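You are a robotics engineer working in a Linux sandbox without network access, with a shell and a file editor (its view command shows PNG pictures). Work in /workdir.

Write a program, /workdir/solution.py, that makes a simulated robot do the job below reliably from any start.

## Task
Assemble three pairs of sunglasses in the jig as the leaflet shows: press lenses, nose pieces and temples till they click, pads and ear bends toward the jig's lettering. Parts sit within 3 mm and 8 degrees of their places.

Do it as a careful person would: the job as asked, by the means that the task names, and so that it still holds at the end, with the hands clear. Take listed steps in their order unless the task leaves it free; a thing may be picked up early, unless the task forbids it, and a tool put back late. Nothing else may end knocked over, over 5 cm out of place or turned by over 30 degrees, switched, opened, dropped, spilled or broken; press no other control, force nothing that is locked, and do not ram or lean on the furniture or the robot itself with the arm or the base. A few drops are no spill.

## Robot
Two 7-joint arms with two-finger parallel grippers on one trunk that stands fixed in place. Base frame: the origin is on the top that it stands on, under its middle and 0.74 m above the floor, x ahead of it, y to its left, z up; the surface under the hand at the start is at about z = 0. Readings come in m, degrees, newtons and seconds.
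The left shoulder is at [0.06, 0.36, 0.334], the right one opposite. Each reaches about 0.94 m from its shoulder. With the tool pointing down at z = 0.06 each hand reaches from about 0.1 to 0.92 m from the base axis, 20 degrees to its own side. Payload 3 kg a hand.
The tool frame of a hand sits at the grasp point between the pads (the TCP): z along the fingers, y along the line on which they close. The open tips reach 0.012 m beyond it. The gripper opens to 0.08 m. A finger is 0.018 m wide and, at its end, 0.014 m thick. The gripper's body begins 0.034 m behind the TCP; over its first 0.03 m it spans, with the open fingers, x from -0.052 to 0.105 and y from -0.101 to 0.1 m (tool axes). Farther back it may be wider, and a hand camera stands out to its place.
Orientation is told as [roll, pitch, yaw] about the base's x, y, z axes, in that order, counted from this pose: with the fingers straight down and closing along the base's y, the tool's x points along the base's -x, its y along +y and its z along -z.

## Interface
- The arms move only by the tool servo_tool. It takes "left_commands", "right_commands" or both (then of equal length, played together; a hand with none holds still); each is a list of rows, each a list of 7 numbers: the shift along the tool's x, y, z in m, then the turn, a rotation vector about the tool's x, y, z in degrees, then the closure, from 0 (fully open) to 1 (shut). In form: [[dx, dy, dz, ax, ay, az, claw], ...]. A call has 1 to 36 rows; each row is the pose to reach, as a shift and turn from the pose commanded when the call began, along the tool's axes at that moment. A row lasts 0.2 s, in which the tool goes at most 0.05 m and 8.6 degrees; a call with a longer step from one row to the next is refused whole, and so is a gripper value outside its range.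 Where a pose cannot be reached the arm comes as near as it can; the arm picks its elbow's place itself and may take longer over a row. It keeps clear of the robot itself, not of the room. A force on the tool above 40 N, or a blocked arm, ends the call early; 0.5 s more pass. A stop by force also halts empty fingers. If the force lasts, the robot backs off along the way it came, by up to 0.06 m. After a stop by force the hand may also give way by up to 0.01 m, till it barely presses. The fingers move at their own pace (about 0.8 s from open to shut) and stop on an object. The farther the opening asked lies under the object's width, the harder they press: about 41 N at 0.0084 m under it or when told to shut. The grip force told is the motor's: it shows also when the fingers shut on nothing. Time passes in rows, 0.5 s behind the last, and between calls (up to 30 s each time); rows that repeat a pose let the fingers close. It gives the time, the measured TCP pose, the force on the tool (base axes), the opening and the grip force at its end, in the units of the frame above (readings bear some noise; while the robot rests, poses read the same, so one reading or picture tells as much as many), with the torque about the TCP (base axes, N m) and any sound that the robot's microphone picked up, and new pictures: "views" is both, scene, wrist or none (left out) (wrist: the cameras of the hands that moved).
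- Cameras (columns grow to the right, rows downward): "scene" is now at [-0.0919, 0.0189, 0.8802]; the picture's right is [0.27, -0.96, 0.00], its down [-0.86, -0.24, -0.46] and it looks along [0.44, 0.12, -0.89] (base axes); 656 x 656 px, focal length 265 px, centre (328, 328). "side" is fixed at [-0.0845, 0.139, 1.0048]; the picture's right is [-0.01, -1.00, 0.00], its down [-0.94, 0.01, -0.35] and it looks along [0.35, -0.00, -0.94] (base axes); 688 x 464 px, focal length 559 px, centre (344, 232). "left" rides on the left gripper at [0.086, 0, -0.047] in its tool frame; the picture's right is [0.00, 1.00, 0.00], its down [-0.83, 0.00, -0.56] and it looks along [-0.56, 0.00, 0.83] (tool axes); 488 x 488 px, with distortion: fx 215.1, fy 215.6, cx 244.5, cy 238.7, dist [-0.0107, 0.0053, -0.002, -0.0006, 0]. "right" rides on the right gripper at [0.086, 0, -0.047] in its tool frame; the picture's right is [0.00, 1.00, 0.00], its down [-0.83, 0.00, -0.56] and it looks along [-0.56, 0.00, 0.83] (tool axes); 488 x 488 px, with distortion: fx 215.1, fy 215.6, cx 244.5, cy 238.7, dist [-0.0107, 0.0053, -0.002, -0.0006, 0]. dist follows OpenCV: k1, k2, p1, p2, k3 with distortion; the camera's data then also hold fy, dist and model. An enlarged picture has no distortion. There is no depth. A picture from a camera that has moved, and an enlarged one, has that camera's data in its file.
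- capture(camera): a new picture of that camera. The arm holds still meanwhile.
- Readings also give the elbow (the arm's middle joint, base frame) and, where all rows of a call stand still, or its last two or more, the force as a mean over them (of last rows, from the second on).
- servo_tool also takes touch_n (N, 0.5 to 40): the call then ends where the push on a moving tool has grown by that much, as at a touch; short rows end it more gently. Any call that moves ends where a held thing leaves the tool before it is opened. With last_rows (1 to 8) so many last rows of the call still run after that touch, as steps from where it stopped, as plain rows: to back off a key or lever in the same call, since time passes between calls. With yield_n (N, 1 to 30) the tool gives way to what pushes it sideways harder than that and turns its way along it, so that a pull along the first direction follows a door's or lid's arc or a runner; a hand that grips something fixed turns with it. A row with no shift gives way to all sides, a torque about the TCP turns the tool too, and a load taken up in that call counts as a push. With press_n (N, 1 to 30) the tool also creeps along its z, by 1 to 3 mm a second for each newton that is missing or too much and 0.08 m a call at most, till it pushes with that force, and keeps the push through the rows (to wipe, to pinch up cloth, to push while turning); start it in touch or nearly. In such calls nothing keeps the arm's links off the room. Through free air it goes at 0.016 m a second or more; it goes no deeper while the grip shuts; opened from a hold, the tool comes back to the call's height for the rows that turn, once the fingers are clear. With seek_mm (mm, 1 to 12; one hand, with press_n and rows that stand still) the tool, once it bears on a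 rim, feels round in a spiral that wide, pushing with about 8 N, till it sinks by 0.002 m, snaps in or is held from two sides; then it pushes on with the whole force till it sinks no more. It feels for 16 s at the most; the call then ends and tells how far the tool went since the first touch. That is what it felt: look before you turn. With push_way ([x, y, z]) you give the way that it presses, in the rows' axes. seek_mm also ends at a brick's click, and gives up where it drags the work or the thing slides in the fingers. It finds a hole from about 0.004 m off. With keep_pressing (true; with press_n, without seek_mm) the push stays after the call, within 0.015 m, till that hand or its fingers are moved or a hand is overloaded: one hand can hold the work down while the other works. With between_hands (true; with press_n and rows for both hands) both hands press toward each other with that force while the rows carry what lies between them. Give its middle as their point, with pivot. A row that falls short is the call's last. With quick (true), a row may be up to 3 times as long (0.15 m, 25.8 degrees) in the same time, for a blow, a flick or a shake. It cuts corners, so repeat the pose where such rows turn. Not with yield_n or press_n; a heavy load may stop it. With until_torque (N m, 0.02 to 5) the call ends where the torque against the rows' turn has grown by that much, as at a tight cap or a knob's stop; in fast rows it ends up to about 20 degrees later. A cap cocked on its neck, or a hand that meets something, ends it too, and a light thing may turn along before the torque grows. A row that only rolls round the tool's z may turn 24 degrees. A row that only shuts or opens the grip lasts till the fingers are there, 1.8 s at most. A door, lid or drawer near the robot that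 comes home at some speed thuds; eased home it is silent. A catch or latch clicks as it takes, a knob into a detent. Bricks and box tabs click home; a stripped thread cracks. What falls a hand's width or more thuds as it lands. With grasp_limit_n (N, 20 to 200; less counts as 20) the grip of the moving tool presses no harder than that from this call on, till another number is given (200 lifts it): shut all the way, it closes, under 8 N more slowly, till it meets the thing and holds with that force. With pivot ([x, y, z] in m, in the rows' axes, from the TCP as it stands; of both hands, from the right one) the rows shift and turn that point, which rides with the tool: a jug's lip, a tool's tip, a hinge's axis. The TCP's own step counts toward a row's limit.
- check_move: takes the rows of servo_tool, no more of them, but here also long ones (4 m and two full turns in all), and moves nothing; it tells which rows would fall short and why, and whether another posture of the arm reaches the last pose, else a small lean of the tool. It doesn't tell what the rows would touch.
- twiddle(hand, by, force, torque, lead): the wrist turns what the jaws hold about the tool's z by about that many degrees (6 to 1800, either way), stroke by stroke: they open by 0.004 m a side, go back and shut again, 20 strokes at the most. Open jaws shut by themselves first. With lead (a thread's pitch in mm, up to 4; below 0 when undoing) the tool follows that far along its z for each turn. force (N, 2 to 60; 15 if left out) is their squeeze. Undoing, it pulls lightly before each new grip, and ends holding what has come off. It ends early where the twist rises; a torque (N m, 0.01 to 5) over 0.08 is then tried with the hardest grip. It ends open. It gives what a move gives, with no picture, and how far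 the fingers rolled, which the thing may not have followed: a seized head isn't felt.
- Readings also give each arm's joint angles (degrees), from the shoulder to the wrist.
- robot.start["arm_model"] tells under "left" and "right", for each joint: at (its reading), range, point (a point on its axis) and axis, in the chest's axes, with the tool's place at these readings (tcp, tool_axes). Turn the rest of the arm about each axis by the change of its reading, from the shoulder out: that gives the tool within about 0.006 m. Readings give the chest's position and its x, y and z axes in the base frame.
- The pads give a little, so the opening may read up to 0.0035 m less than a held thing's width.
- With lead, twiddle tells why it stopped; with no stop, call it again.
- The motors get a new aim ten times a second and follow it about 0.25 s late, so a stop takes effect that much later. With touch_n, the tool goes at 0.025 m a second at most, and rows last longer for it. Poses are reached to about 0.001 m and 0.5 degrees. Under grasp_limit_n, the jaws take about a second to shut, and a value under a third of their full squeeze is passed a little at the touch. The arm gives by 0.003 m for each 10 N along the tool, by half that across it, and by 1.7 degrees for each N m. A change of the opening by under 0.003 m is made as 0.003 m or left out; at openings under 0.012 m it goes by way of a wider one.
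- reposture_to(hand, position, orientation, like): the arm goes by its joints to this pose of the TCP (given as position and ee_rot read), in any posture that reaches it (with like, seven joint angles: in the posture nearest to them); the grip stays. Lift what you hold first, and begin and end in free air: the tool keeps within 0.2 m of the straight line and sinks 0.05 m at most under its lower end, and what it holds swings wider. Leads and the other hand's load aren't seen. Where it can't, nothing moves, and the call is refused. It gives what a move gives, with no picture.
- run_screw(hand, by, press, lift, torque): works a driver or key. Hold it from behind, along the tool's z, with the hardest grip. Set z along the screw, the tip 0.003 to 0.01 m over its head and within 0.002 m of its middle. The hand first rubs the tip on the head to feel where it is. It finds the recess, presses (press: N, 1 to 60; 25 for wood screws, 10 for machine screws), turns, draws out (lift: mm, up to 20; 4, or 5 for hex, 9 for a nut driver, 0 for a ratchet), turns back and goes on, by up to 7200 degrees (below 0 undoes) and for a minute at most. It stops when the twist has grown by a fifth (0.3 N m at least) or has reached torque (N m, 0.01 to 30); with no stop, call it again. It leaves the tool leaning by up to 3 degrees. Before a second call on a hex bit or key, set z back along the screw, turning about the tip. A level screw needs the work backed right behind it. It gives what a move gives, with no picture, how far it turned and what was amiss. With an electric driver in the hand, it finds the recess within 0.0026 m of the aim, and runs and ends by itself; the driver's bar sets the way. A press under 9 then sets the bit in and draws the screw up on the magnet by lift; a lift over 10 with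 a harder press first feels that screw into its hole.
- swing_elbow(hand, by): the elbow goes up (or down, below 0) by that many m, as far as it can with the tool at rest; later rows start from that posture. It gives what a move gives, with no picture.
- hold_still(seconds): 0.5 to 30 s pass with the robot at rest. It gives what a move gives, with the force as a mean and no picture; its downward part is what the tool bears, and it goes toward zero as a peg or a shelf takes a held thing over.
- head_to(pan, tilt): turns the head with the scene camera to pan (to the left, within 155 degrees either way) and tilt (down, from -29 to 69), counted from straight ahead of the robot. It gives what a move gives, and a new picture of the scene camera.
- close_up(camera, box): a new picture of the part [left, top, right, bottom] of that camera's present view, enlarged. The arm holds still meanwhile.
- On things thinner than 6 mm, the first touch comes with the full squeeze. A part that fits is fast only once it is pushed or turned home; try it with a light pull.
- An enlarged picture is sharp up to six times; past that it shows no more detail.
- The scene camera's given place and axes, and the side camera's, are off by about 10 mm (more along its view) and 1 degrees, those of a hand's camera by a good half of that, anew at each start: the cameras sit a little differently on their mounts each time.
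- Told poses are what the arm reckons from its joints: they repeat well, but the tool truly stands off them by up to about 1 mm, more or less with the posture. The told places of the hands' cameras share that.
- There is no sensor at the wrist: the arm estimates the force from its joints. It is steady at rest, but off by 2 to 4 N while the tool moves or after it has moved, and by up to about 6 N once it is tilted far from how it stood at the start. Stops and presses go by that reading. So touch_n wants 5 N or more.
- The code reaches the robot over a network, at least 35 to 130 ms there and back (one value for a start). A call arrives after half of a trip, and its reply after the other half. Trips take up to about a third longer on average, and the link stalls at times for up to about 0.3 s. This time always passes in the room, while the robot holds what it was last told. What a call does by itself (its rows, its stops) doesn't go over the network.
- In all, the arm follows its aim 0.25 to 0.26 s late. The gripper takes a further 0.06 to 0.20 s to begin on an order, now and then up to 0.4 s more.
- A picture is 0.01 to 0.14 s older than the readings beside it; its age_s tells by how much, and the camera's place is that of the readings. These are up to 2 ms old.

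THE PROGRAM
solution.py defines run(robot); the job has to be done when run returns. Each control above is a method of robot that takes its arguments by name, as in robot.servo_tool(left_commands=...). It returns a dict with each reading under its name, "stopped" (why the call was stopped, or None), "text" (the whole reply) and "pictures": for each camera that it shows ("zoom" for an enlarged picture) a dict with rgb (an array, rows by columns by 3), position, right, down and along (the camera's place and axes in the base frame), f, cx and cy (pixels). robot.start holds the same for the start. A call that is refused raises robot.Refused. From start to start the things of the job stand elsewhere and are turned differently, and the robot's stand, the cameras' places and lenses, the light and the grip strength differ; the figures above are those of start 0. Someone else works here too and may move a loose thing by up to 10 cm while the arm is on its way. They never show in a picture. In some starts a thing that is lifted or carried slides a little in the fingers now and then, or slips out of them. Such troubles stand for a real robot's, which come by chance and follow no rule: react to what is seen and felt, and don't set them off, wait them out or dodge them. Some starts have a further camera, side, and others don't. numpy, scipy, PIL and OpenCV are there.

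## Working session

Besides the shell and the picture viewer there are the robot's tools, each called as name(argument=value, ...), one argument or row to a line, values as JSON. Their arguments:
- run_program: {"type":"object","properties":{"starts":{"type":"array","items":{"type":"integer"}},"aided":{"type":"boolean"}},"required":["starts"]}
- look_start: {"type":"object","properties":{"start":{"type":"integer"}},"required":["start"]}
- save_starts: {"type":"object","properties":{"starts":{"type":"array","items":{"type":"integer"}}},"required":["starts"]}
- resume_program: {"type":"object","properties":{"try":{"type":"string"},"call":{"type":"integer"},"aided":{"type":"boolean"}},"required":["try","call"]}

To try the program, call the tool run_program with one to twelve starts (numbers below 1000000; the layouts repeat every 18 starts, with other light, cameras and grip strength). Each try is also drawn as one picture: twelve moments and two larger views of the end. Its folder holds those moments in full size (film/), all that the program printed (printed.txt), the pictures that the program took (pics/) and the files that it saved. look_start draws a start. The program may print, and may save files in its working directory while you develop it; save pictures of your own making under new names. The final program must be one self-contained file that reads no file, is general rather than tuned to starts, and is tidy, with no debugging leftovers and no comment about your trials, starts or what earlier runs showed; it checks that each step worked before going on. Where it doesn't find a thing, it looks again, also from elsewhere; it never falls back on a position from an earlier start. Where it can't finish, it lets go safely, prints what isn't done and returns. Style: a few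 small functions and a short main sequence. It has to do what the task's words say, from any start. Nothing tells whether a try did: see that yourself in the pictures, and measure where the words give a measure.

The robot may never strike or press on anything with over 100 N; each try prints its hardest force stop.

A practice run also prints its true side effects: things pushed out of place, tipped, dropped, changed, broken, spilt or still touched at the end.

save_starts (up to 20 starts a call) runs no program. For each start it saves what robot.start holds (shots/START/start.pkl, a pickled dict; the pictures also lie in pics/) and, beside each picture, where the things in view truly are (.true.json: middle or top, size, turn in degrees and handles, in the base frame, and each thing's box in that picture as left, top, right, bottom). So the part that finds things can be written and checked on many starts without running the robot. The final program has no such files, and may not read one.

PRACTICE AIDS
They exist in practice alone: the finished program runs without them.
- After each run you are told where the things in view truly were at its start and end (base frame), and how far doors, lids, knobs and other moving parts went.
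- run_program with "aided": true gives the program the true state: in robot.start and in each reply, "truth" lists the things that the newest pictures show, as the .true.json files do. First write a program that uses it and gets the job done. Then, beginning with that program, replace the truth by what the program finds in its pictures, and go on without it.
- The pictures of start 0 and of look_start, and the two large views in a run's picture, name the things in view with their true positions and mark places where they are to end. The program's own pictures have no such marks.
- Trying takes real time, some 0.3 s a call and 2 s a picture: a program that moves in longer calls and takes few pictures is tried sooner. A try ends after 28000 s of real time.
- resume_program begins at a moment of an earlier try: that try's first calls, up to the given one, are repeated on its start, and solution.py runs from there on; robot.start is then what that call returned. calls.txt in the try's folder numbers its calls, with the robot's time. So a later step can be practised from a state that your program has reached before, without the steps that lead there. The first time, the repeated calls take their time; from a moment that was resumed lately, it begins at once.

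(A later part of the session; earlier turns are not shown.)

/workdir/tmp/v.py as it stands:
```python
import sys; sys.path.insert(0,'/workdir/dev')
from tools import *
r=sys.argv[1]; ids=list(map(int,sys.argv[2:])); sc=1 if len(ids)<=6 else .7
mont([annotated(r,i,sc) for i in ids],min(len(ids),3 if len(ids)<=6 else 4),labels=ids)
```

run_program(
  starts=[18,20,21,22,23,28],
  aided=true,
)

```text
start 18: the program ran to its end; ended at 1075 s after 614 calls; force stops 4, the hardest at 40 N; side effects: none; picture: runs/023_start18/film.png
truly, at the start (base frame, m): black sunglass front middle [0.489, 0.165, 0.011], turned 92.0 degrees; red sunglass front middle [0.39, 0.154, 0.022], turned -84.0 degrees; cream sunglass front middle [0.385, -0.006, 0.019], turned -36.0 degrees; square green lens middle [0.292, -0.149, 0.024], turned -89.0 degrees; black click-in temple middle [0.385, 0.373, 0.078], turned 180.0 degrees; square green lens middle [0.293, -0.212, 0.024], turned -90.0 degrees; black click-in temple middle [0.345, 0.373, 0.078], turned 180.0 degrees; nose piece middle [0.151, 0.03, 0.005], turned -77.0 degrees; round brown lens middle [0.437, -0.14, 0.024], turned -90.0 degrees; red click-in temple middle [0.305, 0.373, 0.078], turned 180.0 degrees; round brown lens middle [0.429, -0.205, 0.024], turned -87.0 degrees; red click-in temple middle [0.265, 0.373, 0.078], turned 180.0 degrees; nose piece middle [0.192, 0.089, 0.005], turned 111.0 degrees; oval blue lens middle [0.365, -0.14, 0.024], turned -90.0 degrees; cream click-in temple middle [0.465, 0.373, 0.078], turned 180.0 degrees; oval blue lens middle [0.364, -0.225, 0.023], turned -93.0 degrees
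truly, at the end (base frame, m): black sunglass front middle [0.437, 0.02, 0.019], turned -90.0 degrees; red sunglass front middle [0.365, 0.02, 0.019], turned -90.0 degrees; cream sunglass front middle [0.293, 0.02, 0.019], turned -90.0 degrees; square green lens middle [0.437, 0.053, 0.016], turned -90.0 degrees; black click-in temple middle [0.385, 0.373, 0.078], turned 180.0 degrees; square green lens middle [0.437, -0.013, 0.016], turned -89.0 degrees; black click-in temple middle [0.345, 0.373, 0.078], turned 180.0 degrees; nose piece middle [0.44, 0.02, 0.024], turned -90.0 degrees; round brown lens middle [0.365, -0.013, 0.016], turned -93.0 degrees; red click-in temple middle [0.305, 0.373, 0.078], turned 180.0 degrees; round brown lens middle [0.365, 0.053, 0.016], turned -169.0 degrees; red click-in temple middle [0.265, 0.373, 0.078], turned 180.0 degrees; nose piece middle [0.296, 0.02, 0.024], turned -88.0 degrees; oval blue lens middle [0.293, -0.013, 0.016], turned -92.0 degrees; cream click-in temple middle [0.465, 0.373, 0.078], turned 180.0 degrees; oval blue lens middle [0.293, 0.053, 0.016], turned -91.0 degrees
Trying again: the black front cannot be put down as it is held.
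Trying again: the nose piece cannot be gripped where it lies.
Trying again: the nose piece did not click.
Trying again: the nose piece cannot be gripped where it lies.
Trying again: the nose piece cannot be gripped where it lies.
Trying again: the nose piece cannot be gripped where it lies.
Trying again: the nose piece cannot be gripped where it lies.
Trying again: the nose piece cannot be gripped where it lies.
Trying again: the nose piece cannot be gripped where it lies.
Stopped: gave up on a nose piece.
Not done: nose piece of the red pair, cream temple of the cream pair, cream temple of the cream pair, red temple of the red pair, red temple of the re

start 20: the program ran to its end; ended at 1012 s after 562 calls; force stops 2, the hardest at 40 N; side effects: none; picture: runs/023_start20/film.png
truly, at the start (base frame, m): black sunglass front middle [0.552, 0.309, 0.006], turned 143.0 degrees; red sunglass front middle [0.319, 0.097, 0.02], turned -82.0 degrees; cream sunglass front middle [0.436, 0.148, 0.024], turned -96.0 degrees; square green lens middle [0.298, -0.237, 0.024], turned -82.0 degrees; black click-in temple middle [0.385, 0.273, 0.078], turned 180.0 degrees; square green lens middle [0.293, -0.312, 0.024], turned -90.0 degrees; black click-in temple middle [0.345, 0.273, 0.078], turned 180.0 degrees; nose piece middle [0.3, -0.168, 0.013], turned -48.0 degrees; round brown lens middle [0.43, -0.247, 0.024], turned -84.0 degrees; red click-in temple middle [0.305, 0.273, 0.078], turned 180.0 degrees; round brown lens middle [0.434, -0.313, 0.024], turned -87.0 degrees; red click-in temple middle [0.265, 0.273, 0.078], turned 180.0 degrees; nose piece middle [0.281, -0.393, 0.014], turned 112.0 degrees; oval blue lens middle [0.365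, -0.24, 0.024], turned -90.0 degrees; cream click-in temple middle [0.465, 0.273, 0.078], turned 180.0 degrees; oval blue lens middle [0.361, -0.314, 0.024], turned -90.0 degrees
truly, at the end (base frame, m): black sunglass front middle [0.437, -0.08, 0.019], turned -90.0 degrees; red sunglass front middle [0.365, -0.08, 0.019], turned -90.0 degrees; cream sunglass front middle [0.293, -0.08, 0.019], turned -90.0 degrees; square green lens middle [0.437, -0.047, 0.016], turned -91.0 degrees; black click-in temple middle [0.385, 0.273, 0.078], turned 180.0 degrees; square green lens middle [0.437, -0.113, 0.016], turned -90.0 degrees; black click-in temple middle [0.345, 0.273, 0.078], turned 180.0 degrees; nose piece middle [0.3, -0.168, 0.013], turned -48.0 degrees; round brown lens middle [0.365, -0.113, 0.016], turned -108.0 degrees; red click-in temple middle [0.305, 0.273, 0.078], turned 180.0 degrees; round brown lens middle [0.365, -0.047, 0.016], turned -107.0 degrees; red click-in temple middle [0.265, 0.273, 0.078], turned 180.0 degrees; nose piece middle [0.295, -0.08, 0.024], turned -89.0 degrees; oval blue lens middle [0.293, -0.113, 0.016], turned -90.0 degrees; cream click-in temple middle [0.465, 0.273, 0.078], turned 180.0 degrees; oval blue lens middle [0.293, -0.047, 0.016], turned -90.0 degrees
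Trying again: the nose piece cannot be gripped where it lies.
Trying again: the nose piece is no longer where it was.
Trying again: the nose piece cannot be gripped where it lies.
Trying again: the nose piece cannot be gripped where it lies.
Trying again: the nose piece cannot be gripped where it lies.
Trying again: the nose piece cannot be gripped where it lies.
Trying again: the nose piece cannot be gripped where it lies.
Trying again: the nose piece cannot be gripped where it lies.
Trying again: the nose piece cannot be gripped where it lies.
Trying again: the nose piece cannot be gripped where it lies.
Trying again: the nose piece cannot be gripped where it lies.
Trying again: the nose piece cannot be gripped where it lies.
Trying again: the nose piece cannot be gripped where it lies.
Trying again: the nose piece cannot be gripped where it lies.
Trying again: the nose piece cannot be gripped where it lies.
Trying again: the nose piece cannot be gripped where it lies.
Trying again: the nose piece cannot be gripped where it lies.
Trying again: the nose piece cannot be gripped where it lies.
Stopped: gave up on a nose piece.
Not done: nose piece of the red pair, nose piece of the black pair, cream temple of the cream pair, cream temple of the cream pair, red temple of the

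start 21: the program ran to its end; ended at 813 s after 442 calls; force stops 0; side effects: none; picture: runs/023_start21/film.png
truly, at the start (base frame, m): black sunglass front middle [0.26, 0.025, 0.012], turned -180.0 degrees; red sunglass front middle [0.28, -0.064, 0.019], turned -165.0 degrees; cream sunglass front middle [0.177, 0.204, 0.006], turned 105.0 degrees; square green lens middle [0.293, -0.24, 0.024], turned -90.0 degrees; black click-in temple middle [0.385, 0.273, 0.078], turned 180.0 degrees; square green lens middle [0.293, -0.312, 0.024], turned -90.0 degrees; black click-in temple middle [0.345, 0.273, 0.078], turned 180.0 degrees; nose piece middle [0.163, -0.165, 0.005], turned -71.0 degrees; round brown lens middle [0.437, -0.24, 0.024], turned -90.0 degrees; red click-in temple middle [0.305, 0.273, 0.078], turned 180.0 degrees; round brown lens middle [0.433, -0.319, 0.024], turned -89.0 degrees; red click-in temple middle [0.265, 0.273, 0.078], turned 180.0 degrees; nose piece middle [0.501, -0.193, 0.005], turned 49.0 degrees; oval blue lens middle [0.365, -0.24, 0.024], turned -90.0 degrees; cream click-in temple middle [0.465, 0.273, 0.078], turned 180.0 degrees; oval blue lens middle [0.36, -0.316, 0.024], turned -93.0 degrees
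truly, at the end (base frame, m): black sunglass front middle [0.437, -0.08, 0.019], turned -90.0 degrees; red sunglass front middle [0.365, -0.08, 0.019], turned -90.0 degrees; cream sunglass front middle [0.293, -0.08, 0.019], turned -90.0 degrees; square green lens middle [0.437, -0.047, 0.016], turned -90.0 degrees; black click-in temple middle [0.385, 0.273, 0.078], turned 180.0 degrees; square green lens middle [0.437, -0.112, 0.017], turned -90.0 degrees; black click-in temple middle [0.345, 0.273, 0.078], turned 180.0 degrees; nose piece middle [0.163, -0.165, 0.005], turned -71.0 degrees; round brown lens middle [0.365, -0.113, 0.016], turned -124.0 degrees; red click-in temple middle [0.305, 0.273, 0.078], turned 180.0 degrees; round brown lens middle [0.365, -0.047, 0.016], turned -87.0 degrees; red click-in temple middle [0.265, 0.273, 0.078], turned 180.0 degrees; nose piece middle [0.501, -0.193, 0.005], turned 49.0 degrees; oval blue lens middle [0.293, -0.113, 0.016], turned -90.0 degrees; cream click-in temple middle [0.465, 0.273, 0.078], turned 180.0 degrees; oval blue lens middle [0.293, -0.047, 0.016], turned -88.0 degrees
Trying again: a green lens slipped out of the fingers.
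Trying again: the green lens cannot be gripped where it lies.
Trying again: the green lens cannot be gripped where it lies.
Trying again: the green lens cannot be gripped where it lies.
Trying again: the green lens cannot be gripped where it lies.
Trying again: the green lens cannot be gripped where it lies.
Trying again: the green lens cannot be gripped where it lies.
Trying again: the green lens cannot be gripped where it lies.
Stopped: gave up on a green lens.
Not done: green lens of the black pair, nose piece of the cream pair, nose piece of the red pair, nose piece of the black pair, cream temple of the cr

start 22: the program ran to its end; ended at 1567 s after 906 calls; force stops 3, the hardest at 41 N; side effects: none; picture: runs/023_start22/film.png
truly, at the start (base frame, m): black sunglass front middle [0.187, 0.215, 0.006], turned 30.0 degrees; red sunglass front middle [0.246, 0.101, 0.016], turned -162.0 degrees; cream sunglass front middle [0.444, -0.028, 0.019], turned 4.0 degrees; square green lens middle [0.297, -0.134, 0.024], turned -91.0 degrees; black click-in temple middle [0.385, 0.373, 0.078], turned 180.0 degrees; square green lens middle [0.289, -0.215, 0.024], turned -92.0 degrees; black click-in temple middle [0.345, 0.373, 0.078], turned 180.0 degrees; nose piece middle [0.319, -0.273, 0.011], turned -121.0 degrees; round brown lens middle [0.437, -0.14, 0.024], turned -90.0 degrees; red click-in temple middle [0.305, 0.373, 0.078], turned 180.0 degrees; round brown lens middle [0.437, -0.212, 0.024], turned -90.0 degrees; red click-in temple middle [0.265, 0.373, 0.078], turned 180.0 degrees; nose piece middle [0.4, 0.051, 0.013], turned 179.0 degrees; oval blue lens middle [0.365, -0.14, 0.024], turned -90.0 degrees;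 cream click-in temple middle [0.465, 0.373, 0.078], turned 180.0 degrees; oval blue lens middle [0.365, -0.21, 0.024], turned -91.0 degrees
truly, at the end (base frame, m): black sunglass front middle [0.437, 0.02, 0.019], turned -90.0 degrees; red sunglass front middle [0.365, 0.02, 0.019], turned -90.0 degrees; cream sunglass front middle [0.293, 0.02, 0.019], turned -90.0 degrees; square green lens middle [0.437, 0.053, 0.016], turned -90.0 degrees; black click-in temple middle [0.431, 0.086, 0.091], turned -90.0 degrees; square green lens middle [0.437, -0.013, 0.016], turned -90.0 degrees; black click-in temple middle [0.305, 0.414, 0.007], turned 58.0 degrees; nose piece middle [0.367, 0.02, 0.024], turned -92.0 degrees; round brown lens middle [0.365, 0.053, 0.016], turned -131.0 degrees; red click-in temple middle [0.2, 0.1, 0.004], turned -180.0 degrees; round brown lens middle [0.365, -0.013, 0.016], turned -108.0 degrees; red click-in temple middle [0.358, -0.047, 0.091], turned -90.0 degrees; nose piece middle [0.44, 0.02, 0.024], turned -91.0 degrees; oval blue lens middle [0.293, -0.013, 0.016], turned -90.0 degrees; cream click-in temple middle [0.286, 0.086, 0.091], turned -90.0 degrees; oval blue lens middle [0.293, 0.053, 0.016], turned -91.0 degrees
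Trying again: the fingers missed the nose piece.
Trying again: the fingers missed the nose piece.
Trying again: the fingers missed the nose piece.
Trying again: the fingers missed the nose piece.
Trying again: the nose piece did not click.
Trying again: the cream temple did not click.
Trying again: the black temple did not click.
Trying again: the red temple is no longer where it was.
Trying again: the black temple is no longer where it was.
Trying again: the cream temple is no longer where it was.
Trying again: the red temple is no longer where it was.
Trying again: the black temple is no longer where it was.
Trying again: the cream temple is no longer where it was.
Trying again: the red temple is no longer where it was.
Trying again: the black temple is no longer where it was.
Trying again: the cream temple is no longer where it was.
Trying again: the red temple is no longer where it was.
Trying again: the black temple is no longer where it was.
Trying again: the cream temple is no longer where it was.
Trying again: the red temple is no longer where it was.
Trying again: the black temple is no longer where it was.
Trying again: the cream temple is no longer where it was.
Trying again: the red temple is no longer where it was.
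Trying again: the black temple is no longer where it was.
Trying again: the cream temple is no longer where it was.
Trying again: the red temple is no longer where it was.
Trying again: the black temple is no longer where it was.
Stopped: gave up on a cream temple.
Not done: cream temple of the cream pair, red temple of the red pair, black temple of the black pair

start 23: the program ran to its end; ended at 851 s after 487 calls; force stops 3, the hardest at 50 N; side effects: none; picture: runs/023_start23/film.png
truly, at the start (base frame, m): black sunglass front middle [0.123, -0.06, 0.006], turned -93.0 degrees; red sunglass front middle [0.241, -0.028, 0.023], turned -153.0 degrees; cream sunglass front middle [0.364, 0.159, 0.024], turned -164.0 degrees; square green lens middle [0.24, -0.246, 0.024], turned -84.0 degrees; black click-in temple middle [0.335, 0.273, 0.078], turned -180.0 degrees; square green lens middle [0.238, -0.339, 0.016], turned -87.0 degrees; black click-in temple middle [0.295, 0.273, 0.078], turned -180.0 degrees; nose piece middle [0.275, -0.445, 0.005], turned 23.0 degrees; round brown lens middle [0.387, -0.24, 0.024], turned -90.0 degrees; red click-in temple middle [0.255, 0.273, 0.078], turned -180.0 degrees; round brown lens middle [0.387, -0.305, 0.024], turned -89.0 degrees; red click-in temple middle [0.215, 0.273, 0.078], turned -180.0 degrees; nose piece middle [0.359, -0.486, 0.005], turned -6.0 degrees; oval blue lens middle [0.314, -0.243, 0.024], turned -90.0 degrees; cream click-in temple middle [0.415, 0.273, 0.078], turned -180.0 degrees; oval blue lens middle [0.315, -0.312, 0.024], turned -90.0 degrees
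truly, at the end (base frame, m): black sunglass front middle [0.387, -0.08, 0.019], turned -90.0 degrees; red sunglass front middle [0.315, -0.08, 0.019], turned -90.0 degrees; cream sunglass front middle [0.243, -0.08, 0.019], turned -90.0 degrees; square green lens middle [0.387, -0.113, 0.016], turned -90.0 degrees; black click-in temple middle [0.335, 0.273, 0.078], turned -180.0 degrees; square green lens middle [0.238, -0.339, 0.016], turned -87.0 degrees; black click-in temple middle [0.295, 0.273, 0.078], turned -180.0 degrees; nose piece middle [0.275, -0.445, 0.005], turned 23.0 degrees; round brown lens middle [0.315, -0.113, 0.016], turned -173.0 degrees; red click-in temple middle [0.255, 0.273, 0.078], turned -180.0 degrees; round brown lens middle [0.315, -0.047, 0.016], turned -87.0 degrees; red click-in temple middle [0.215, 0.273, 0.078], turned -180.0 degrees; nose piece middle [0.359, -0.486, 0.005], turned -6.0 degrees; oval blue lens middle [0.243, -0.113, 0.016], turned -90.0 degrees; cream click-in temple middle [0.415, 0.273, 0.078], turned -180.0 degrees; oval blue lens middle [0.243, -0.047, 0.016], turned -91.0 degrees
Trying again: the green lens cannot be gripped where it lies.
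Trying again: the green lens cannot be gripped where it lies.
Trying again: the green lens cannot be gripped where it lies.
Trying again: the green lens cannot be gripped where it lies.
Trying again: the green lens cannot be gripped where it lies.
Trying again: the green lens cannot be gripped where it lies.
Trying again: the green lens cannot be gripped where it lies.
Trying again: the green lens cannot be gripped where it lies.
Stopped: gave up on a green lens.
Not done: green lens of the black pair, nose piece of the cream pair, nose piece of the red pair, nose piece of the black pair, cream temple of the cr

start 28: the program ran to its end; ended at 1314 s after 721 calls; force stops 12, the hardest at 53 N; side effects: none; picture: runs/023_start28/film.png
truly, at the start (base frame, m): black sunglass front middle [0.127, 0.637, 0.006], turned -106.0 degrees; red sunglass front middle [0.256, 0.236, 0.023], turned -39.0 degrees; cream sunglass front middle [0.251, 0.438, 0.024], turned -99.0 degrees; square green lens middle [0.247, 0.119, 0.024], turned -91.0 degrees; black click-in temple middle [0.335, 0.623, 0.078], turned -180.0 degrees; square green lens middle [0.243, 0.038, 0.024], turned -90.0 degrees; black click-in temple middle [0.295, 0.623, 0.078], turned -180.0 degrees; nose piece middle [0.326, -0.107, 0.005], turned 104.0 degrees; round brown lens middle [0.387, 0.11, 0.024], turned -90.0 degrees; red click-in temple middle [0.255, 0.623, 0.078], turned -180.0 degrees; round brown lens middle [0.387, 0.044, 0.024], turned -92.0 degrees; red click-in temple middle [0.215, 0.623, 0.078], turned -180.0 degrees; nose piece middle [0.393, 0.245, 0.018], turned -150.0 degrees; oval blue lens middle [0.315, 0.11, 0.024], turned -90.0 degrees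; cream click-in temple middle [0.415, 0.623, 0.078], turned -180.0 degrees; oval blue lens middle [0.315, 0.038, 0.024], turned -90.0 degrees
truly, at the end (base frame, m): black sunglass front middle [0.387, 0.27, 0.019], turned -90.0 degrees; red sunglass front middle [0.315, 0.27, 0.019], turned -90.0 degrees; cream sunglass front middle [0.243, 0.27, 0.019], turned -90.0 degrees; square green lens middle [0.387, 0.303, 0.016], turned -90.0 degrees; black click-in temple middle [0.335, 0.623, 0.078], turned -180.0 degrees; square green lens middle [0.387, 0.237, 0.016], turned -90.0 degrees; black click-in temple middle [0.295, 0.623, 0.078], turned -180.0 degrees; nose piece middle [0.326, -0.107, 0.005], turned 104.0 degrees; round brown lens middle [0.315, 0.303, 0.016], turned -173.0 degrees; red click-in temple middle [0.255, 0.623, 0.078], turned -180.0 degrees; round brown lens middle [0.315, 0.237, 0.016], turned -115.0 degrees; red click-in temple middle [0.215, 0.623, 0.078], turned -180.0 degrees; nose piece middle [0.145, 0.019, 0.005], turned -90.0 degrees; oval blue lens middle [0.243, 0.303, 0.017], turned -90.0 degrees; cream click-in temple middle [0.415, 0.623, 0.078], turned -180.0 degrees; oval blue lens middle [0.243, 0.237, 0.016], turned -89.0 degrees
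Trying again: the left arm found no way.
Trying again: the left arm found no way.
Trying again: the left arm found no way.
Trying again: the left arm found no way.
Trying again: the left arm found no way.
Trying again: the blue lens did not click.
Trying again: the blue lens is no longer where it was.
Trying again: the blue lens is no longer where it was.
Trying again: the blue lens is no longer where it was.
Trying again: the blue lens is no longer where it was.
Trying again: the blue lens is no longer where it was.
Trying again: the blue lens is no longer where it was.
Stopped: gave up on a blue lens.
Not done: blue lens of the cream pair, nose piece of the cream pair, nose piece of the red pair, nose piece of the black pair, cream temple of the cre
```

```bash
cd /workdir && sed -i "s/^def print(\*a): .*/def print(*a): say('PRINT', *a); a[0].startswith('Trying') or sys.stdout.write(' '.join(map(str, a))[:90] + '\\\\n')/" dev/hooks.py && tail -25 dev/hooks.py | grep 'def print'; cat > dev/lg.sh <<'E'
#!/bin/bash
# lg.sh RUN FROM TO [all]: the log between two call numbers
awk -v a=$2 -v b=$3 '$1+0>=a && $1+0<=b' /workdir/runs/$1/log.txt | if [ -n "$4" ]; then cat; else grep -v '   \. \|   pic'; fi | cut -c1-5,16-${W:-170} | sed 's/  */ /g'
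E
chmod +x dev/lg.sh; grep 'WORK\|PRINT\|DONE' runs/023_start22/log.txt | cut -c1-5,16-60 | sed 's/  */ /g' | tr '\n' ';' | cut -c1-3000
```

```text
def print(*a): say('PRINT', *a); a[0].startswith('Trying') or sys.stdout.write(' '.join(map(str, a))[:90] + '\n')
 120 WORK cream front cream (-72, 0, 13); 142 WORK cream front cream (-72, 0, 13); 175 DONE cream front [-71.6 -0.8 13. ][0. 0. 0; 175 WORK red front red (0, 0, 13); 186 PRINT Trying again: the fingers missed the n; 187 WORK black front black (72, 0, 13); 197 PRINT Trying again: the fingers missed the n; 198 WORK red front red (0, 0, 13); 208 PRINT Trying again: the fingers missed the n; 209 WORK black front black (72, 0, 13); 221 PRINT Trying again: the fingers missed the n; 222 WORK red front red (0, 0, 13); 243 WORK black front black (72, 0, 13); 272 DONE black front [72.6 0.3 13. ][0. 0. 0.]; 272 WORK red front red (0, 0, 13); 301 DONE red front [ 0.4 0. 13. ][ 0. 0. -0; 301 WORK blue lens cream (0, -33, 2.6); 331 DONE blue lens [-71.5 -33.8 15.7][-0. -0. ; 331 WORK blue lens cream (0, 33, 2.6); 366 DONE blue lens [-71.9 32.5 15.6][-0. -0. ; 366 WORK brown lens red (0, -33, 2.6); 400 DONE brown lens [ 0.6 -33.1 15.5][ 0. 0.; 400 WORK brown lens red (0, 33, 2.6); 434 DONE brown lens [ 0.8 33. 15.7][-0. -0. -; 434 WORK green lens black (0, -33, 2.6); 467 DONE green lens [ 73. -33. 15.7][-0. -0. ; 467 WORK green lens black (0, 33, 2.6); 501 DONE green lens [72.5 32.5 15.7][ 0. -0. ; 501 WORK nose piece cream (8, 0, 10.8); 534 DONE nose piece [-63.5 -1.4 23.9][ 0.1 -0.; 534 WORK nose piece red (8, 0, 10.8); 569 PRINT Trying again: the nose piece did not c; 570 WORK nose piece black (8, 0, 10.8); 601 DONE nose piece [80.8 -0.5 23.8][-0. 0. -0.; 601 WORK nose piece red (8, 0, 10.8); 635 DONE nose piece [ 7.7 -0.4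 23.5][-0. -0. -0.; 635 WORK cream temple cream (8, -66.5, 12.4); 660 PRINT Trying again: the cream temple did not; 670 WORK cream temple cream (8, 66.5, 12.4); 693 DONE cream temple [-63.1 66. 25.4][ 0. -; 693 WORK red temple red (8, -66.5, 12.4); 720 DONE red temple [ 8.6 -67.3 25.4][ 0. 0.; 720 WORK red temple red (8, 66.5, 12.4); 737 WORK black temple black (8, -66.5, 12.4); 758 PRINT Trying again: the black temple did not; 768 WORK black temple black (8, 66.5, 12.4); 792 DONE black temple [80.3 66.5 25.4][0. 0. 0.]; 792 WORK cream temple cream (8, -66.5, 12.4); 812 WORK red temple red (8, 66.5, 12.4); 814 PRINT Trying again: the red temple is no lon; 815 WORK black temple black (8, -66.5, 12.4); 819 PRINT Trying again: the black temple is no l; 820 WORK cream temple cream (8, -66.5, 12.4); 824 PRINT Trying again: the cream temple is no l; 825 WORK red temple red (8, 66.5, 12.4); 828 PRINT Trying again: the red temple is no lon; 829 WORK black temple black (8, -66.5, 12.4); 833 PRINT Trying again: the black temple is no l; 834 WORK cream temple cream (8, -66.5, 12.4); 838 PRINT Trying again: the cream temple is no l; 839 WORK red temple red (8, 66.5, 12.4); 842 PRINT Trying again: the red temple is no lon; 843 WORK black temple black (8, -66.5, 12.4); 847 PRINT Trying again: the black temple is no l; 848 WORK cream temple cream (8, -66.5, 12.4); 852 PRINT Trying again: the cream temple is no l; 853 WORK red temple red (8, 66.5, 12.4); 8
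```

```bash
cd /workdir && dev/lg.sh 023_start22 175 186 all; echo; dev/lg.sh 023_start22 534 569 all | tail -42
```

```text
 175 pic 54 r
 175 sight cream front [53, 54] 0.43 0.42 0.42 0.42 0.42 0.40 [-71.6 -0.8 12.5][ 0.1 -0.2 0. ] TRUE d[-0.4 -0.7 -0.4] tilt 0
 175 DONE cream front [-71.6 -0.8 13. ][0. 0. 0.]
 175 WORK red front red (0, 0, 13)
 176 . repos r [427.9 49.5 138.1] [0 0 0] F [-1 1 -1] w52.1 q[ 48 17 0 127 0 35 48] 
 177 pic 55 r
 178 . repos r [481.5 -34. 116.5] [ 0 17 -45] F [-2 1 0] w52.1 q[ 33 19 2 128 26 39 58] 
 179 pic 56 r
 179 sight nose piece [55, 56] 0.44 0.44 0.44 0.43 0.40 0.38 0.12 0.10 0.09 0.09 [34.8 26. 12.7][ 0.2 0.7 -91.1] TRUE d[-0.8 0.1 -0.3] tilt 0
 179 ASIDE nose piece
 179 plan nose piece right cost 2.0 open 26 pick [33.8 35.7 26. ][ 0. 19.3 71.3] put [-155.2 -98.9 23. ][ -0. 20. -17.6]
 180 . repos r [397.9 56. 66. ] [ 0 20 71] F [ 0 0 -1] w52.1 q[ 51 31 1 114 -8 53 -13] 
 181 . servo r [398. 55.7 65.7] [ 0 20 71] F [ 0 1 -2] w25.1 
 182 pic 57 r
 182 fit nose piece [57] [35. 25.9 12.7][ 1.4 0.6 -91.5] d [ 0.1 0.2 -0. 1.2 -0.1 -0.4] sup 0.61
 183 . servo r [398.3 56.3 65.7] [-1 19 71] F [ 0 0 -2] w25.1 
 184 . servo r {'touch_n': 8} [398.1 55.8 44. ] [-1 19 71] F [-1 2 -2] w25.1 
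 185 . servo r {'touch_n': 6} [398.4 55.9 27.9] [-1 19 71] F [ 1 2 -1] w25.1 STOP l changed by as much as was asked; the commanded pose now lies on the
 186 . servo r [398.1 55.9 66. ] [-1 19 71] F [-1 3 -2] w25.1 
 186 PRINT Trying again: the fingers missed the nose piece.

 537 pic 120 l
 538 . repos l [ 444.9 -275.6 107.1] [ 0 17 0] F [ 0 -1 1] w0.0 q[54 58 2 60 13 72 50] 
 539 pic 121 l
 539 sight nose piece [120, 121] 0.43 0.43 0.43 0.43 0.42 0.40 0.09 0.09 0.08 0.06 [ -39.9 -296.8 11.7][ -0.7 -1.9 -30.9] TRUE d[ 0.8 -1.1 0.4] tilt 0
 539 plan nose piece left cost 0.2 open 30 pick [ -46.4 -290.9 21.3][ -1.2 8.4 -13.5] put [ 0. 1.6 38.8][ 0. 10. 17.3]
 540 . repos l [ 317.2 -270.6 61.9] [ -1 8 -14] F [ 2 -1 -1] w0.0 q[64 46 3 91 7 48 47] 
 541 . servo l [ 317.3 -270.8 60.8] [ -1 8 -14] F [ 3 -1 0] w30.0 
 542 pic 122 l
 542 fit nose piece [122] [ -40.3 -296.9 11.3][ 1.3 -0.8 -30.4] d [-0.3 -0.3 -0.3 2. 1.1 0.5] sup 0.60
 543 . servo l [ 317.3 -271.3 60.9] [ 1 9 -13] F [0 0 0] w30.0 
 544 . servo l {'touch_n': 8} [ 316.6 -271.2 39.3] [ 1 9 -13] F [0 1 0] w30.0 
 545 . servo l {'touch_n': 6} [ 316.6 -271.8 21.5] [ 1 9 -13] F [1 0 1] w30.0 
 546 . servo l {'grasp_limit_n': 22} [ 316.6 -271.8 21.5] [ 1 9 -13] F [1 0 1] w19.0 
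 547 . servo l [ 316.7 -271.2 61.2] [ 1 9 -13] F [0 0 0] w19.0 
 548 . repos l [ 365. -136.9 74.1] [ 0 10 2] F [ 1 -1 0] w19.0 q[ 54 31 3 116 12 39 49] 
 549 . repos l [364.6 22.5 79. ] [ 0 10 17] F [0 0 0] w19.0 q[ 47 16 0 142 19 28 47] 
 550 . repos l [363.6 22.2 78.9] [ 0 10 17] F [0 0 0] w19.0 q[ 46 15 1 142 19 28 47] 
 551 pic 123 l
 551 fit nose piece [123] [ 9. -0.6 68.6][-4.1 0.1 -1.6] d [ 1. -1.1 -0. -3.9 0.1 -1.2] sup 0.43
 551 fit nose piece [123] [ 8.9 -0.6 68.7][-4.5 0.6 -1.6] d [ 0.9 -1.2 0.1 -4.4 0.6 -1.3] sup 0.50
 551 HOLD nose piece [ 1. 0.5 0. -3.4 -1.3 -1.9]
 552 pic 124 l
 552 fit red front [124] [ 0.9 -1. 12.9][-0. -0. -0.2] d [ 0.6 -1. -0.1 -0. -0. 0.1] sup 0.67
 553 . servo l [363.6 20.9 78.8] [ 4 9 19] F [0 0 0] w19.0 
 554 . servo l {'touch_n': 8} [363.7 21.1 49.8] [ 4 9 19] F [ 0 -1 1] w19.0 
 555 . servo l {'touch_n': 6} [363.9 20.1 35.9] [ 4 9 19] F [0 0 3] w19.0 STOP l changed by as much as was asked; the commanded pose now lies on the ro
 555 GAP nose piece 1.8
 556 . servo l [363.7 21.2 36. ] [ 4 9 19] F [ 0 -1 1] w30.0 
 557 . servo l [363.4 20.9 78.6] [ 4 9 19] F [1 1 0] w30.0 
 558 . servo l [363.4 20.8 78.4] [ 4 9 19] F [1 0 0] w0.0 
 559 . servo l [373.4 20.4 78.9] [ 4 9 19] F [0 0 0] w0.0 
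 560 . servo l {'touch_n': 8} [373.4 20. 58.3] [ 4 9 19] F [0 1 1] w0.0 
 561 . servo l {'touch_n': 6} [373.9 19. 43.7] [ 4 9 19] F [ 0 -1 1] w0.0 STOP l changed by as much as was asked; the commanded pose now lies on the 
 562 . servo l {'press_n': 12} [374.3 18.8 42.9] [ 4 8 19] F [ 0 0 11] w0.0 
 563 . servo l {'press_n': 18} [374.5 18.6 42.4] [ 4 8 19] F [-2 2 17] w0.0 
 564 . servo l {'press_n': 24} [374.5 18.6 42.4] [ 4 8 19] F [-4 3 22] w0.0 
 565 . servo l {'press_n': 30} [374.6 18.5 42.4] [ 4 8 19] F [-6 5 30] w0.0 
 566 . servo l [374.6 18.5 42.4] [ 4 8 19] F [-7 6 33] w0.0 
 567 . servo l [374.6 18.5 42.4] [ 4 8 19] F [-8 7 36] w0.0 
 568 . servo l [374.7 18.2 43.4] [ 4 8 19] F [-2 0 6] w0.0 STOP ol passed its limit at 41 N (the readings are from after the stop); the commanded po
 569 . servo l [374.1 18.7 77.6] [ 4 8 19] F [1 0 0] w0.0 
 569 PRINT Trying again: the nose piece did not click.
```

```bash
cd /workdir && W=200 dev/lg.sh 023_start22 635 670 all; dev/lg.sh 023_start22 670 812
```

```text
 635 . servo r [371.5 19.9 75.3] [ -2 0 -19] F [0 1 0] w0.0 
 635 DONE nose piece [ 7.7 -0.4 23.5][-0. -0. -0.]
 635 WORK cream temple cream (8, -66.5, 12.4)
 635 plan cream temple right cost 0.2 open 22 pick [ 59.7 343.9 119.4][ 0. -6.9 89.6] put [-67.1 -67.3 137.2][ 0. -10. -180.]
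 636 . repos r [437.4 218.7 112.4] [ 1 -2 35] F [-1 0 0] w0.0 q[56 39 1 95 0 44 22] 
 637 . repos r [423.7 363.3 158.5] [ 0 -7 90] F [0 0 0] w0.0 q[ 62 59 2 53 2 62 -28] 
 638 . servo r [424.2 363.6 158.6] [ 0 -7 90] F [ 0 1 -1] w22.0 
 639 pic 135 r
 639 fit cream temple [135] [ 59.9 337.8 11.8][ -0.1 0. -90.4] d [-3.1 0.3 -1. -0.1 3.1 -0.1] sup 0.68
 640 . servo r [425. 361.1 159.2] [ 0 -10 90] F [0 1 0] w22.0 
 641 . servo r {'touch_n': 8} [424.6 361. 136.5] [ 0 -10 90] F [1 2 0] w22.0 
 642 . servo r {'touch_n': 6} [424.8 361.2 118.3] [ 0 -10 90] F [-2 2 0] w22.0 
 643 . servo r {'grasp_limit_n': 200} [424.7 361.2 118.4] [ 0 -10 90] F [-2 2 0] w3.8 
 644 . servo r [424.3 361.1 158.9] [ 0 -10 90] F [-1 -1 0] w3.8 
 645 . repos r [414.6 253.3 190.2] [ -1 -7 121] F [-1 1 0] w3.8 q[ 57 35 3 91 6 51 -65] 
 646 . repos r [372.6 111.5 199.4] [ 1 -7 151] F [1 1 0] w3.8 q[ 50 14 5 122 8 47 -101] 
 647 . repos r [296.5 -47.7 177.2] [ 0 -10 -180] F [ 1 1 -1] w3.8 q[ 46 -8 5 152 13 42 -139] 
 648 . repos r [296.6 -47.4 177.2] [ 0 -10 -180] F [ 0 1 -1] w3.8 q[ 46 -8 5 152 13 42 -139] 
 649 pic 136 r
 649 fit cream temple [136] [-64.2 -66.6 70.5][ 0.7 0.1 -0.4] d [-0. 0.8 -0.1 0.6 0.1 -0.4] sup 0.60
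 649 fit cream temple [136] [-74.6 -65.9 71.9][1. 5.4 0.5] d [-10.4 1.5 1.3 0.9 5.4 0.4] sup 0.38
 649 HOLD cream temple [-0.2 -0.3 -0.1 -0.7 0.1 -0.3]
 650 pic 137 r
 650 fit cream front [137] [-72.1 0.1 13. ][-0. 0. 0.1] d [-0.4 0.9 0. -0. 0. 0.1] sup 0.60
 651 . servo r [296. -46.2 177. ] [ 1 -10 -180] F [0 2 0] w3.8 
 652 . servo r {'touch_n': 8} [296.3 -46.3 148.4] [ 1 -10 -180] F [-1 2 -2] w3.8 
 653 . servo r {'touch_n': 6} [297. -45.7 137.2] [ 1 -10 -180] F [-1 1 0] w3.8 STOP l changed by as much as was asked; the commanded pose now lies on the row's line, as far along
 653 GAP cream temple 5.0
 654 . servo r {'press_n': 12} [297.1 -45.6 137. ] [ 1 -10 -180] F [-3 -1 12] w3.8 
 655 . servo r {'press_n': 18} [297.5 -45.2 137. ] [ 1 -10 -180] F [-4 -1 19] w3.8 
 656 . servo r {'press_n': 24} [297.7 -44.8 137.1] [ 1 -10 -180] F [-4 -1 21] w3.8 
 657 . servo r {'press_n': 30} [298. -44.3 137.1] [ 1 -10 -180] F [-5 -3 30] w3.8 
 658 . servo r [298.1 -43.8 137. ] [ 1 -10 -180] F [-6 -3 35] w4.2 
 659 . servo r [298.3 -43.6 137. ] [ 1 -10 -180] F [-1 1 2] w3.8 STOP ol passed its limit at 40 N (the readings are from after the stop); the commanded pose is now the measured o
 660 . servo r [298.4 -43.9 177.1] [ 1 -10 -180] F [-1 0 0] w3.8 
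 660 PRINT Trying again: the cream temple did not click.
 661 . servo r [298.2 -44. 206.8] [ 1 -10 -180] F [-2 3 0] w3.8 
 662 . repos r [372.9 113.5 227.9] [ 1 -8 150] F [ 1 1 -1] w3.8 q[ 46 11 9 120 8 51 -101] 
 663 . repos r [418.6 252.5 210.4] [ 0 -8 120] F [-1 2 -2] w3.8 q[ 57 34 2 90 8 54 -66] 
 664 . repos r [424.4 361.1 162.8] [ 1 -10 90] F [ 0 1 -1] w3.8 q[ 62 56 0 59 6 57 -31] 
 665 pic 138 r
 665 fit cream temple [138] [ 59. 336.6 55.8][ -0.3 0. -89.9] d [ 0.9 -0. -0.3 0. 0. 0.4] sup 0.73
 665 fit cream temple [138] [ 59. 334.6 59.3][ -0.2 -0.3 -90. ] d [ 2.9 0. 3.2 0.1 -0.3 0.3] sup 0.69
 665 HOLD cream temple [-0.9 -0.1 -0.1 0. 0. 0.4]
 666 . servo r [424.8 362. 163.1] [ 1 -10 89] F [ 0 0 -2] w3.8 
 667 . servo r {'touch_n': 8} [424.8 361.9 134.9] [ 1 -10 90] F [ 0 0 -1] w3.8 
 668 . servo r {'touch_n': 6} [425.1 361.9 118.1] [ 1 -10 90] F [1 2 4] w3.8 
 668 GAP cream temple -0.6
 669 . servo r [424.8 362.5 116.4] [ 1 -10 89] F [0 1 1] w22.0 
 670 . servo r [424.8 362.2 163.8] [ 1 -10 90] F [1 2 0] w22.0 
 670 WORK cream temple cream (8, 66.5, 12.4)
 670 plan cream temple left cost 1.2 open 22 pick [ 99.8 353.5 131.7][ -0.1 6.9 -90.4] put [-75.6 65.7 150.2][ 0. 10. 0.]
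 670 WORK cream temple cream (8, 66.5, 12.4)
 670 plan cream temple left cost 1.2 open 22 pick [ 99.8 353.5 131.7][ -0.1 6.9 -90.4] put [-75.6 65.7 150.2][ 0. 10. 0.]
 676 fit cream temple [139] [ 99.8 336.8 11.6][ -0.1 -2.9 -94.5] d [-1.9 0.3 -1.1 -0.3 0.2 -4.1] sup 0.37
 685 fit cream temple [140] [-60.3 65.4 71.5][ 0.2 -0.9 -0.1] d [ 3.5 -0.5 1.1 0.1 -0.8 0. ] sup 0.55
 685 fit cream temple [140] [-37.6 65.9 80.8][ 0.8 -14.5 -0.7] d [ 26.2 0.1 10.4 0.6 -14.4 -0.5] sup 0.36
 685 HOLD cream temple [1.7 0.6 1.2 0.1 0.8 0. ]
 686 fit cream front [141] [-71.3 -0.5 13. ][ 0. -0. -0.2] d [ 0.4 0.3 0. 0. -0. -0.2] sup 0.57
 689 GAP cream temple 0.4
 693 DONE cream temple [-63.1 66. 25.4][ 0. -0. -0.2]
 693 WORK red temple red (8, -66.5, 12.4)
 693 plan red temple left cost 2.2 open 22 pick [-100.5 356.1 131.4][-0. 53. 91.2] put [ -6.8 -66.4 150.3][ 0. 50. 179.7]
 698 fit red temple [142] [-100.2 334.2 12.6][ -0.1 -3.4 -90.3] d [ 0.8 -0.2 0.1 -0.2 -0.4 -1.5] sup 0.75
 712 fit red temple [143] [ 8.8 -67.3 69.5][-0.3 -1.1 0.1] d [ 0.8 -0.9 -0.6 -0.3 -1. 0.3] sup 0.40
 712 fit red temple [143] [ 7.6 -66.9 71. ][ 0. -0.3 -0.7] d [-0.4 -0.4 0.9 0. -0.2 -0.5] sup 0.53
 712 HOLD red temple [-0.2 -0.4 1. 0.4 -0.2 -0.3]
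 713 fit red front [144] [ 0.8 -0.8 13.1][ 0. 0. -0.2] d [ 0.5 -0.8 0.1 0. 0. 0.1] sup 0.65
 716 GAP red temple 2.4
 720 DONE red temple [ 8.6 -67.3 25.4][ 0. 0. -0.2]
 720 WORK red temple red (8, 66.5, 12.4)
 720 plan red temple None
 720 ASIDE red temple
 720 plan red temple left cost 1.2 open 22 pick [-59.7 342. 119.4][ -0.4 47.2 -89.1] put [-165. 1.7 118.5][ 0. 50. -90.]
 722 fit red temple [145] [-60.9 335.4 12.7][ -0.7 -3.4 -88.8] d [-0.3 -0.8 -0.1 -0.5 -0.6 -0. ] sup 0.70
 732 fit red temple [146] [-165.6 -1.2 51.4][ -0.1 -0.5 -90.4] d [ 0.3 -1.2 0.2 -0.2 -0.4 -0.1] sup 0.63
 732 fit red temple [146] [-165.8 -9. 53.1][ -0.2 -3.8 -90. ] d [ 8.1 -1.3 1.9 -0.4 -3.7 0.3] sup 0.50
 732 HOLD red temple [-0.4 0.7 -0.2 -0.1 0.4 -0.3]
 735 GAP red temple 0.4
 737 WORK black temple black (8, -66.5, 12.4)
 737 plan black temple right cost 0.2 open 22 pick [-20.1 343.7 119.1][ 0.2 -7. 90.5] put [ 77.2 -66.2 137.2][ 0. -10. -180.]
 742 fit black temple [147] [-20.3 335.2 13. ][ -0.2 -3.6 -89.8] d [-0.5 0.1 0.4 -0.1 -0.6 -0.3] sup 0.80
 753 fit black temple [148] [ 78.3 -66.4 78.4][-0. 1.3 -0. ] d [-2.4 0.3 -0.3 0.2 1.3 -0. ] sup 0.68
 753 fit black temple [148] [ 71. -66.4 78.3][-0. 5.8 0.3] d [-9.7 0.3 -0.3 0.2 5.8 0.3] sup 0.34
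 753 HOLD black temple [-0.1 -0. -0.2 -0.2 1.3 0. ]
 754 fit black front [149] [72.2 -0.4 12.8][-0.1 0. 0. ] d [-0.4 -0.6 -0.2 -0.1 0. 0. ] sup 0.58
 757 GAP black temple 6.2
 758 PRINT Trying again: the black temple did not click.
 764 fit black temple [150] [-20.5 342.2 57.4][ -0.3 -0.3 -89.7] d [-6.7 -0.4 -0.1 -0.1 3.3 -0.2] sup 0.48
 764 fit black temple [150] [-20.5 344.7 60.1][ -0.3 1.1 -89.6] d [-9. -0.4 2.8 -0.1 4.6 -0. ] sup 0.40
 764 HOLD black temple [ 0.6 -0.2 -0.2 0.1 3.3 -0.2]
 766 GAP black temple 22.4
 768 WORK black temple black (8, 66.5, 12.4)
 768 plan black temple right cost 1.0 open 22 pick [ 19.8 343. 119.5][ -0.2 -37. 89.9] put [ 78.5 66.8 137.6][ 0. -40. -180.]
 773 fit black temple [151] [ 20.1 336.3 12.6][ 0. -3.1 -90.2] d [-1. -0.1 0. -0.2 -0.1 0.1] sup 0.78
 784 fit black temple [152] [81.7 67.2 70.3][ 0.1 -0.8 0.4] d [ 1.1 0.6 -0.6 0. -0.8 0.2] sup 0.69
 784 fit black temple [152] [77.5 67.2 69.7][0.1 1.3 0.7] d [-3.1 0.6 -1.2 0. 1.3 0.6] sup 0.63
 784 HOLD black temple [-0.2 0.5 -0.7 0.1 -0.8 0.2]
 785 fit black front [153] [72.3 -0. 12.9][0. 0. 0.] d [-0.3 -0.3 -0.1 0. 0. 0. ] sup 0.56
 788 GAP black temple -0.0
 792 DONE black temple [80.3 66.5 25.4][0. 0. 0.]
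 792 WORK cream temple cream (8, -66.5, 12.4)
 792 plan cream temple None
 792 ASIDE cream temple
 792 plan cream temple left cost 0.5 open 22 pick [ 60.1 340.4 118.3][ -0.3 19.9 -90.4] put [-168. -50. 118.8][ 0. 20. 0.]
 797 fit cream temple [154] [ 63.1 335.9 11.3][ 1.4 -2.1 -91.5] d [ 1.4 3.5 0.1 1.6 -2. -1.1] sup 0.42
 807 fit cream temple [155] [-163.3 -51.1 50.9][-0.2 -1.5 1.5] d [ 2.3 -0.8 -0.1 -0.1 -1.6 1.5] sup 0.58
 807 fit cream temple [155] [-162.9 -51.1 50. ][-0.3 -1.4 1.7] d [ 2.6 -0.9 -1. -0.1 -1.5 1.7] sup 0.44
 807 HOLD cream temple [-0.6 0.8 -0.5 -0.6 1.6 1.4]
 810 GAP cream temple -1.6
 812 WORK red temple red (8, 66.5, 12.4)
 812 plan red temple left cost 0.5 open 22 pick [-164.4 7.4 120. ][ -0.1 0. -89.9] put [ 0.7 66.5 143.4][-0. -0. -0.3]
```

```bash
cd /workdir && python tmp/v.py 023_start22 135 136 140 143 148 152
```

```text
(no output)
```

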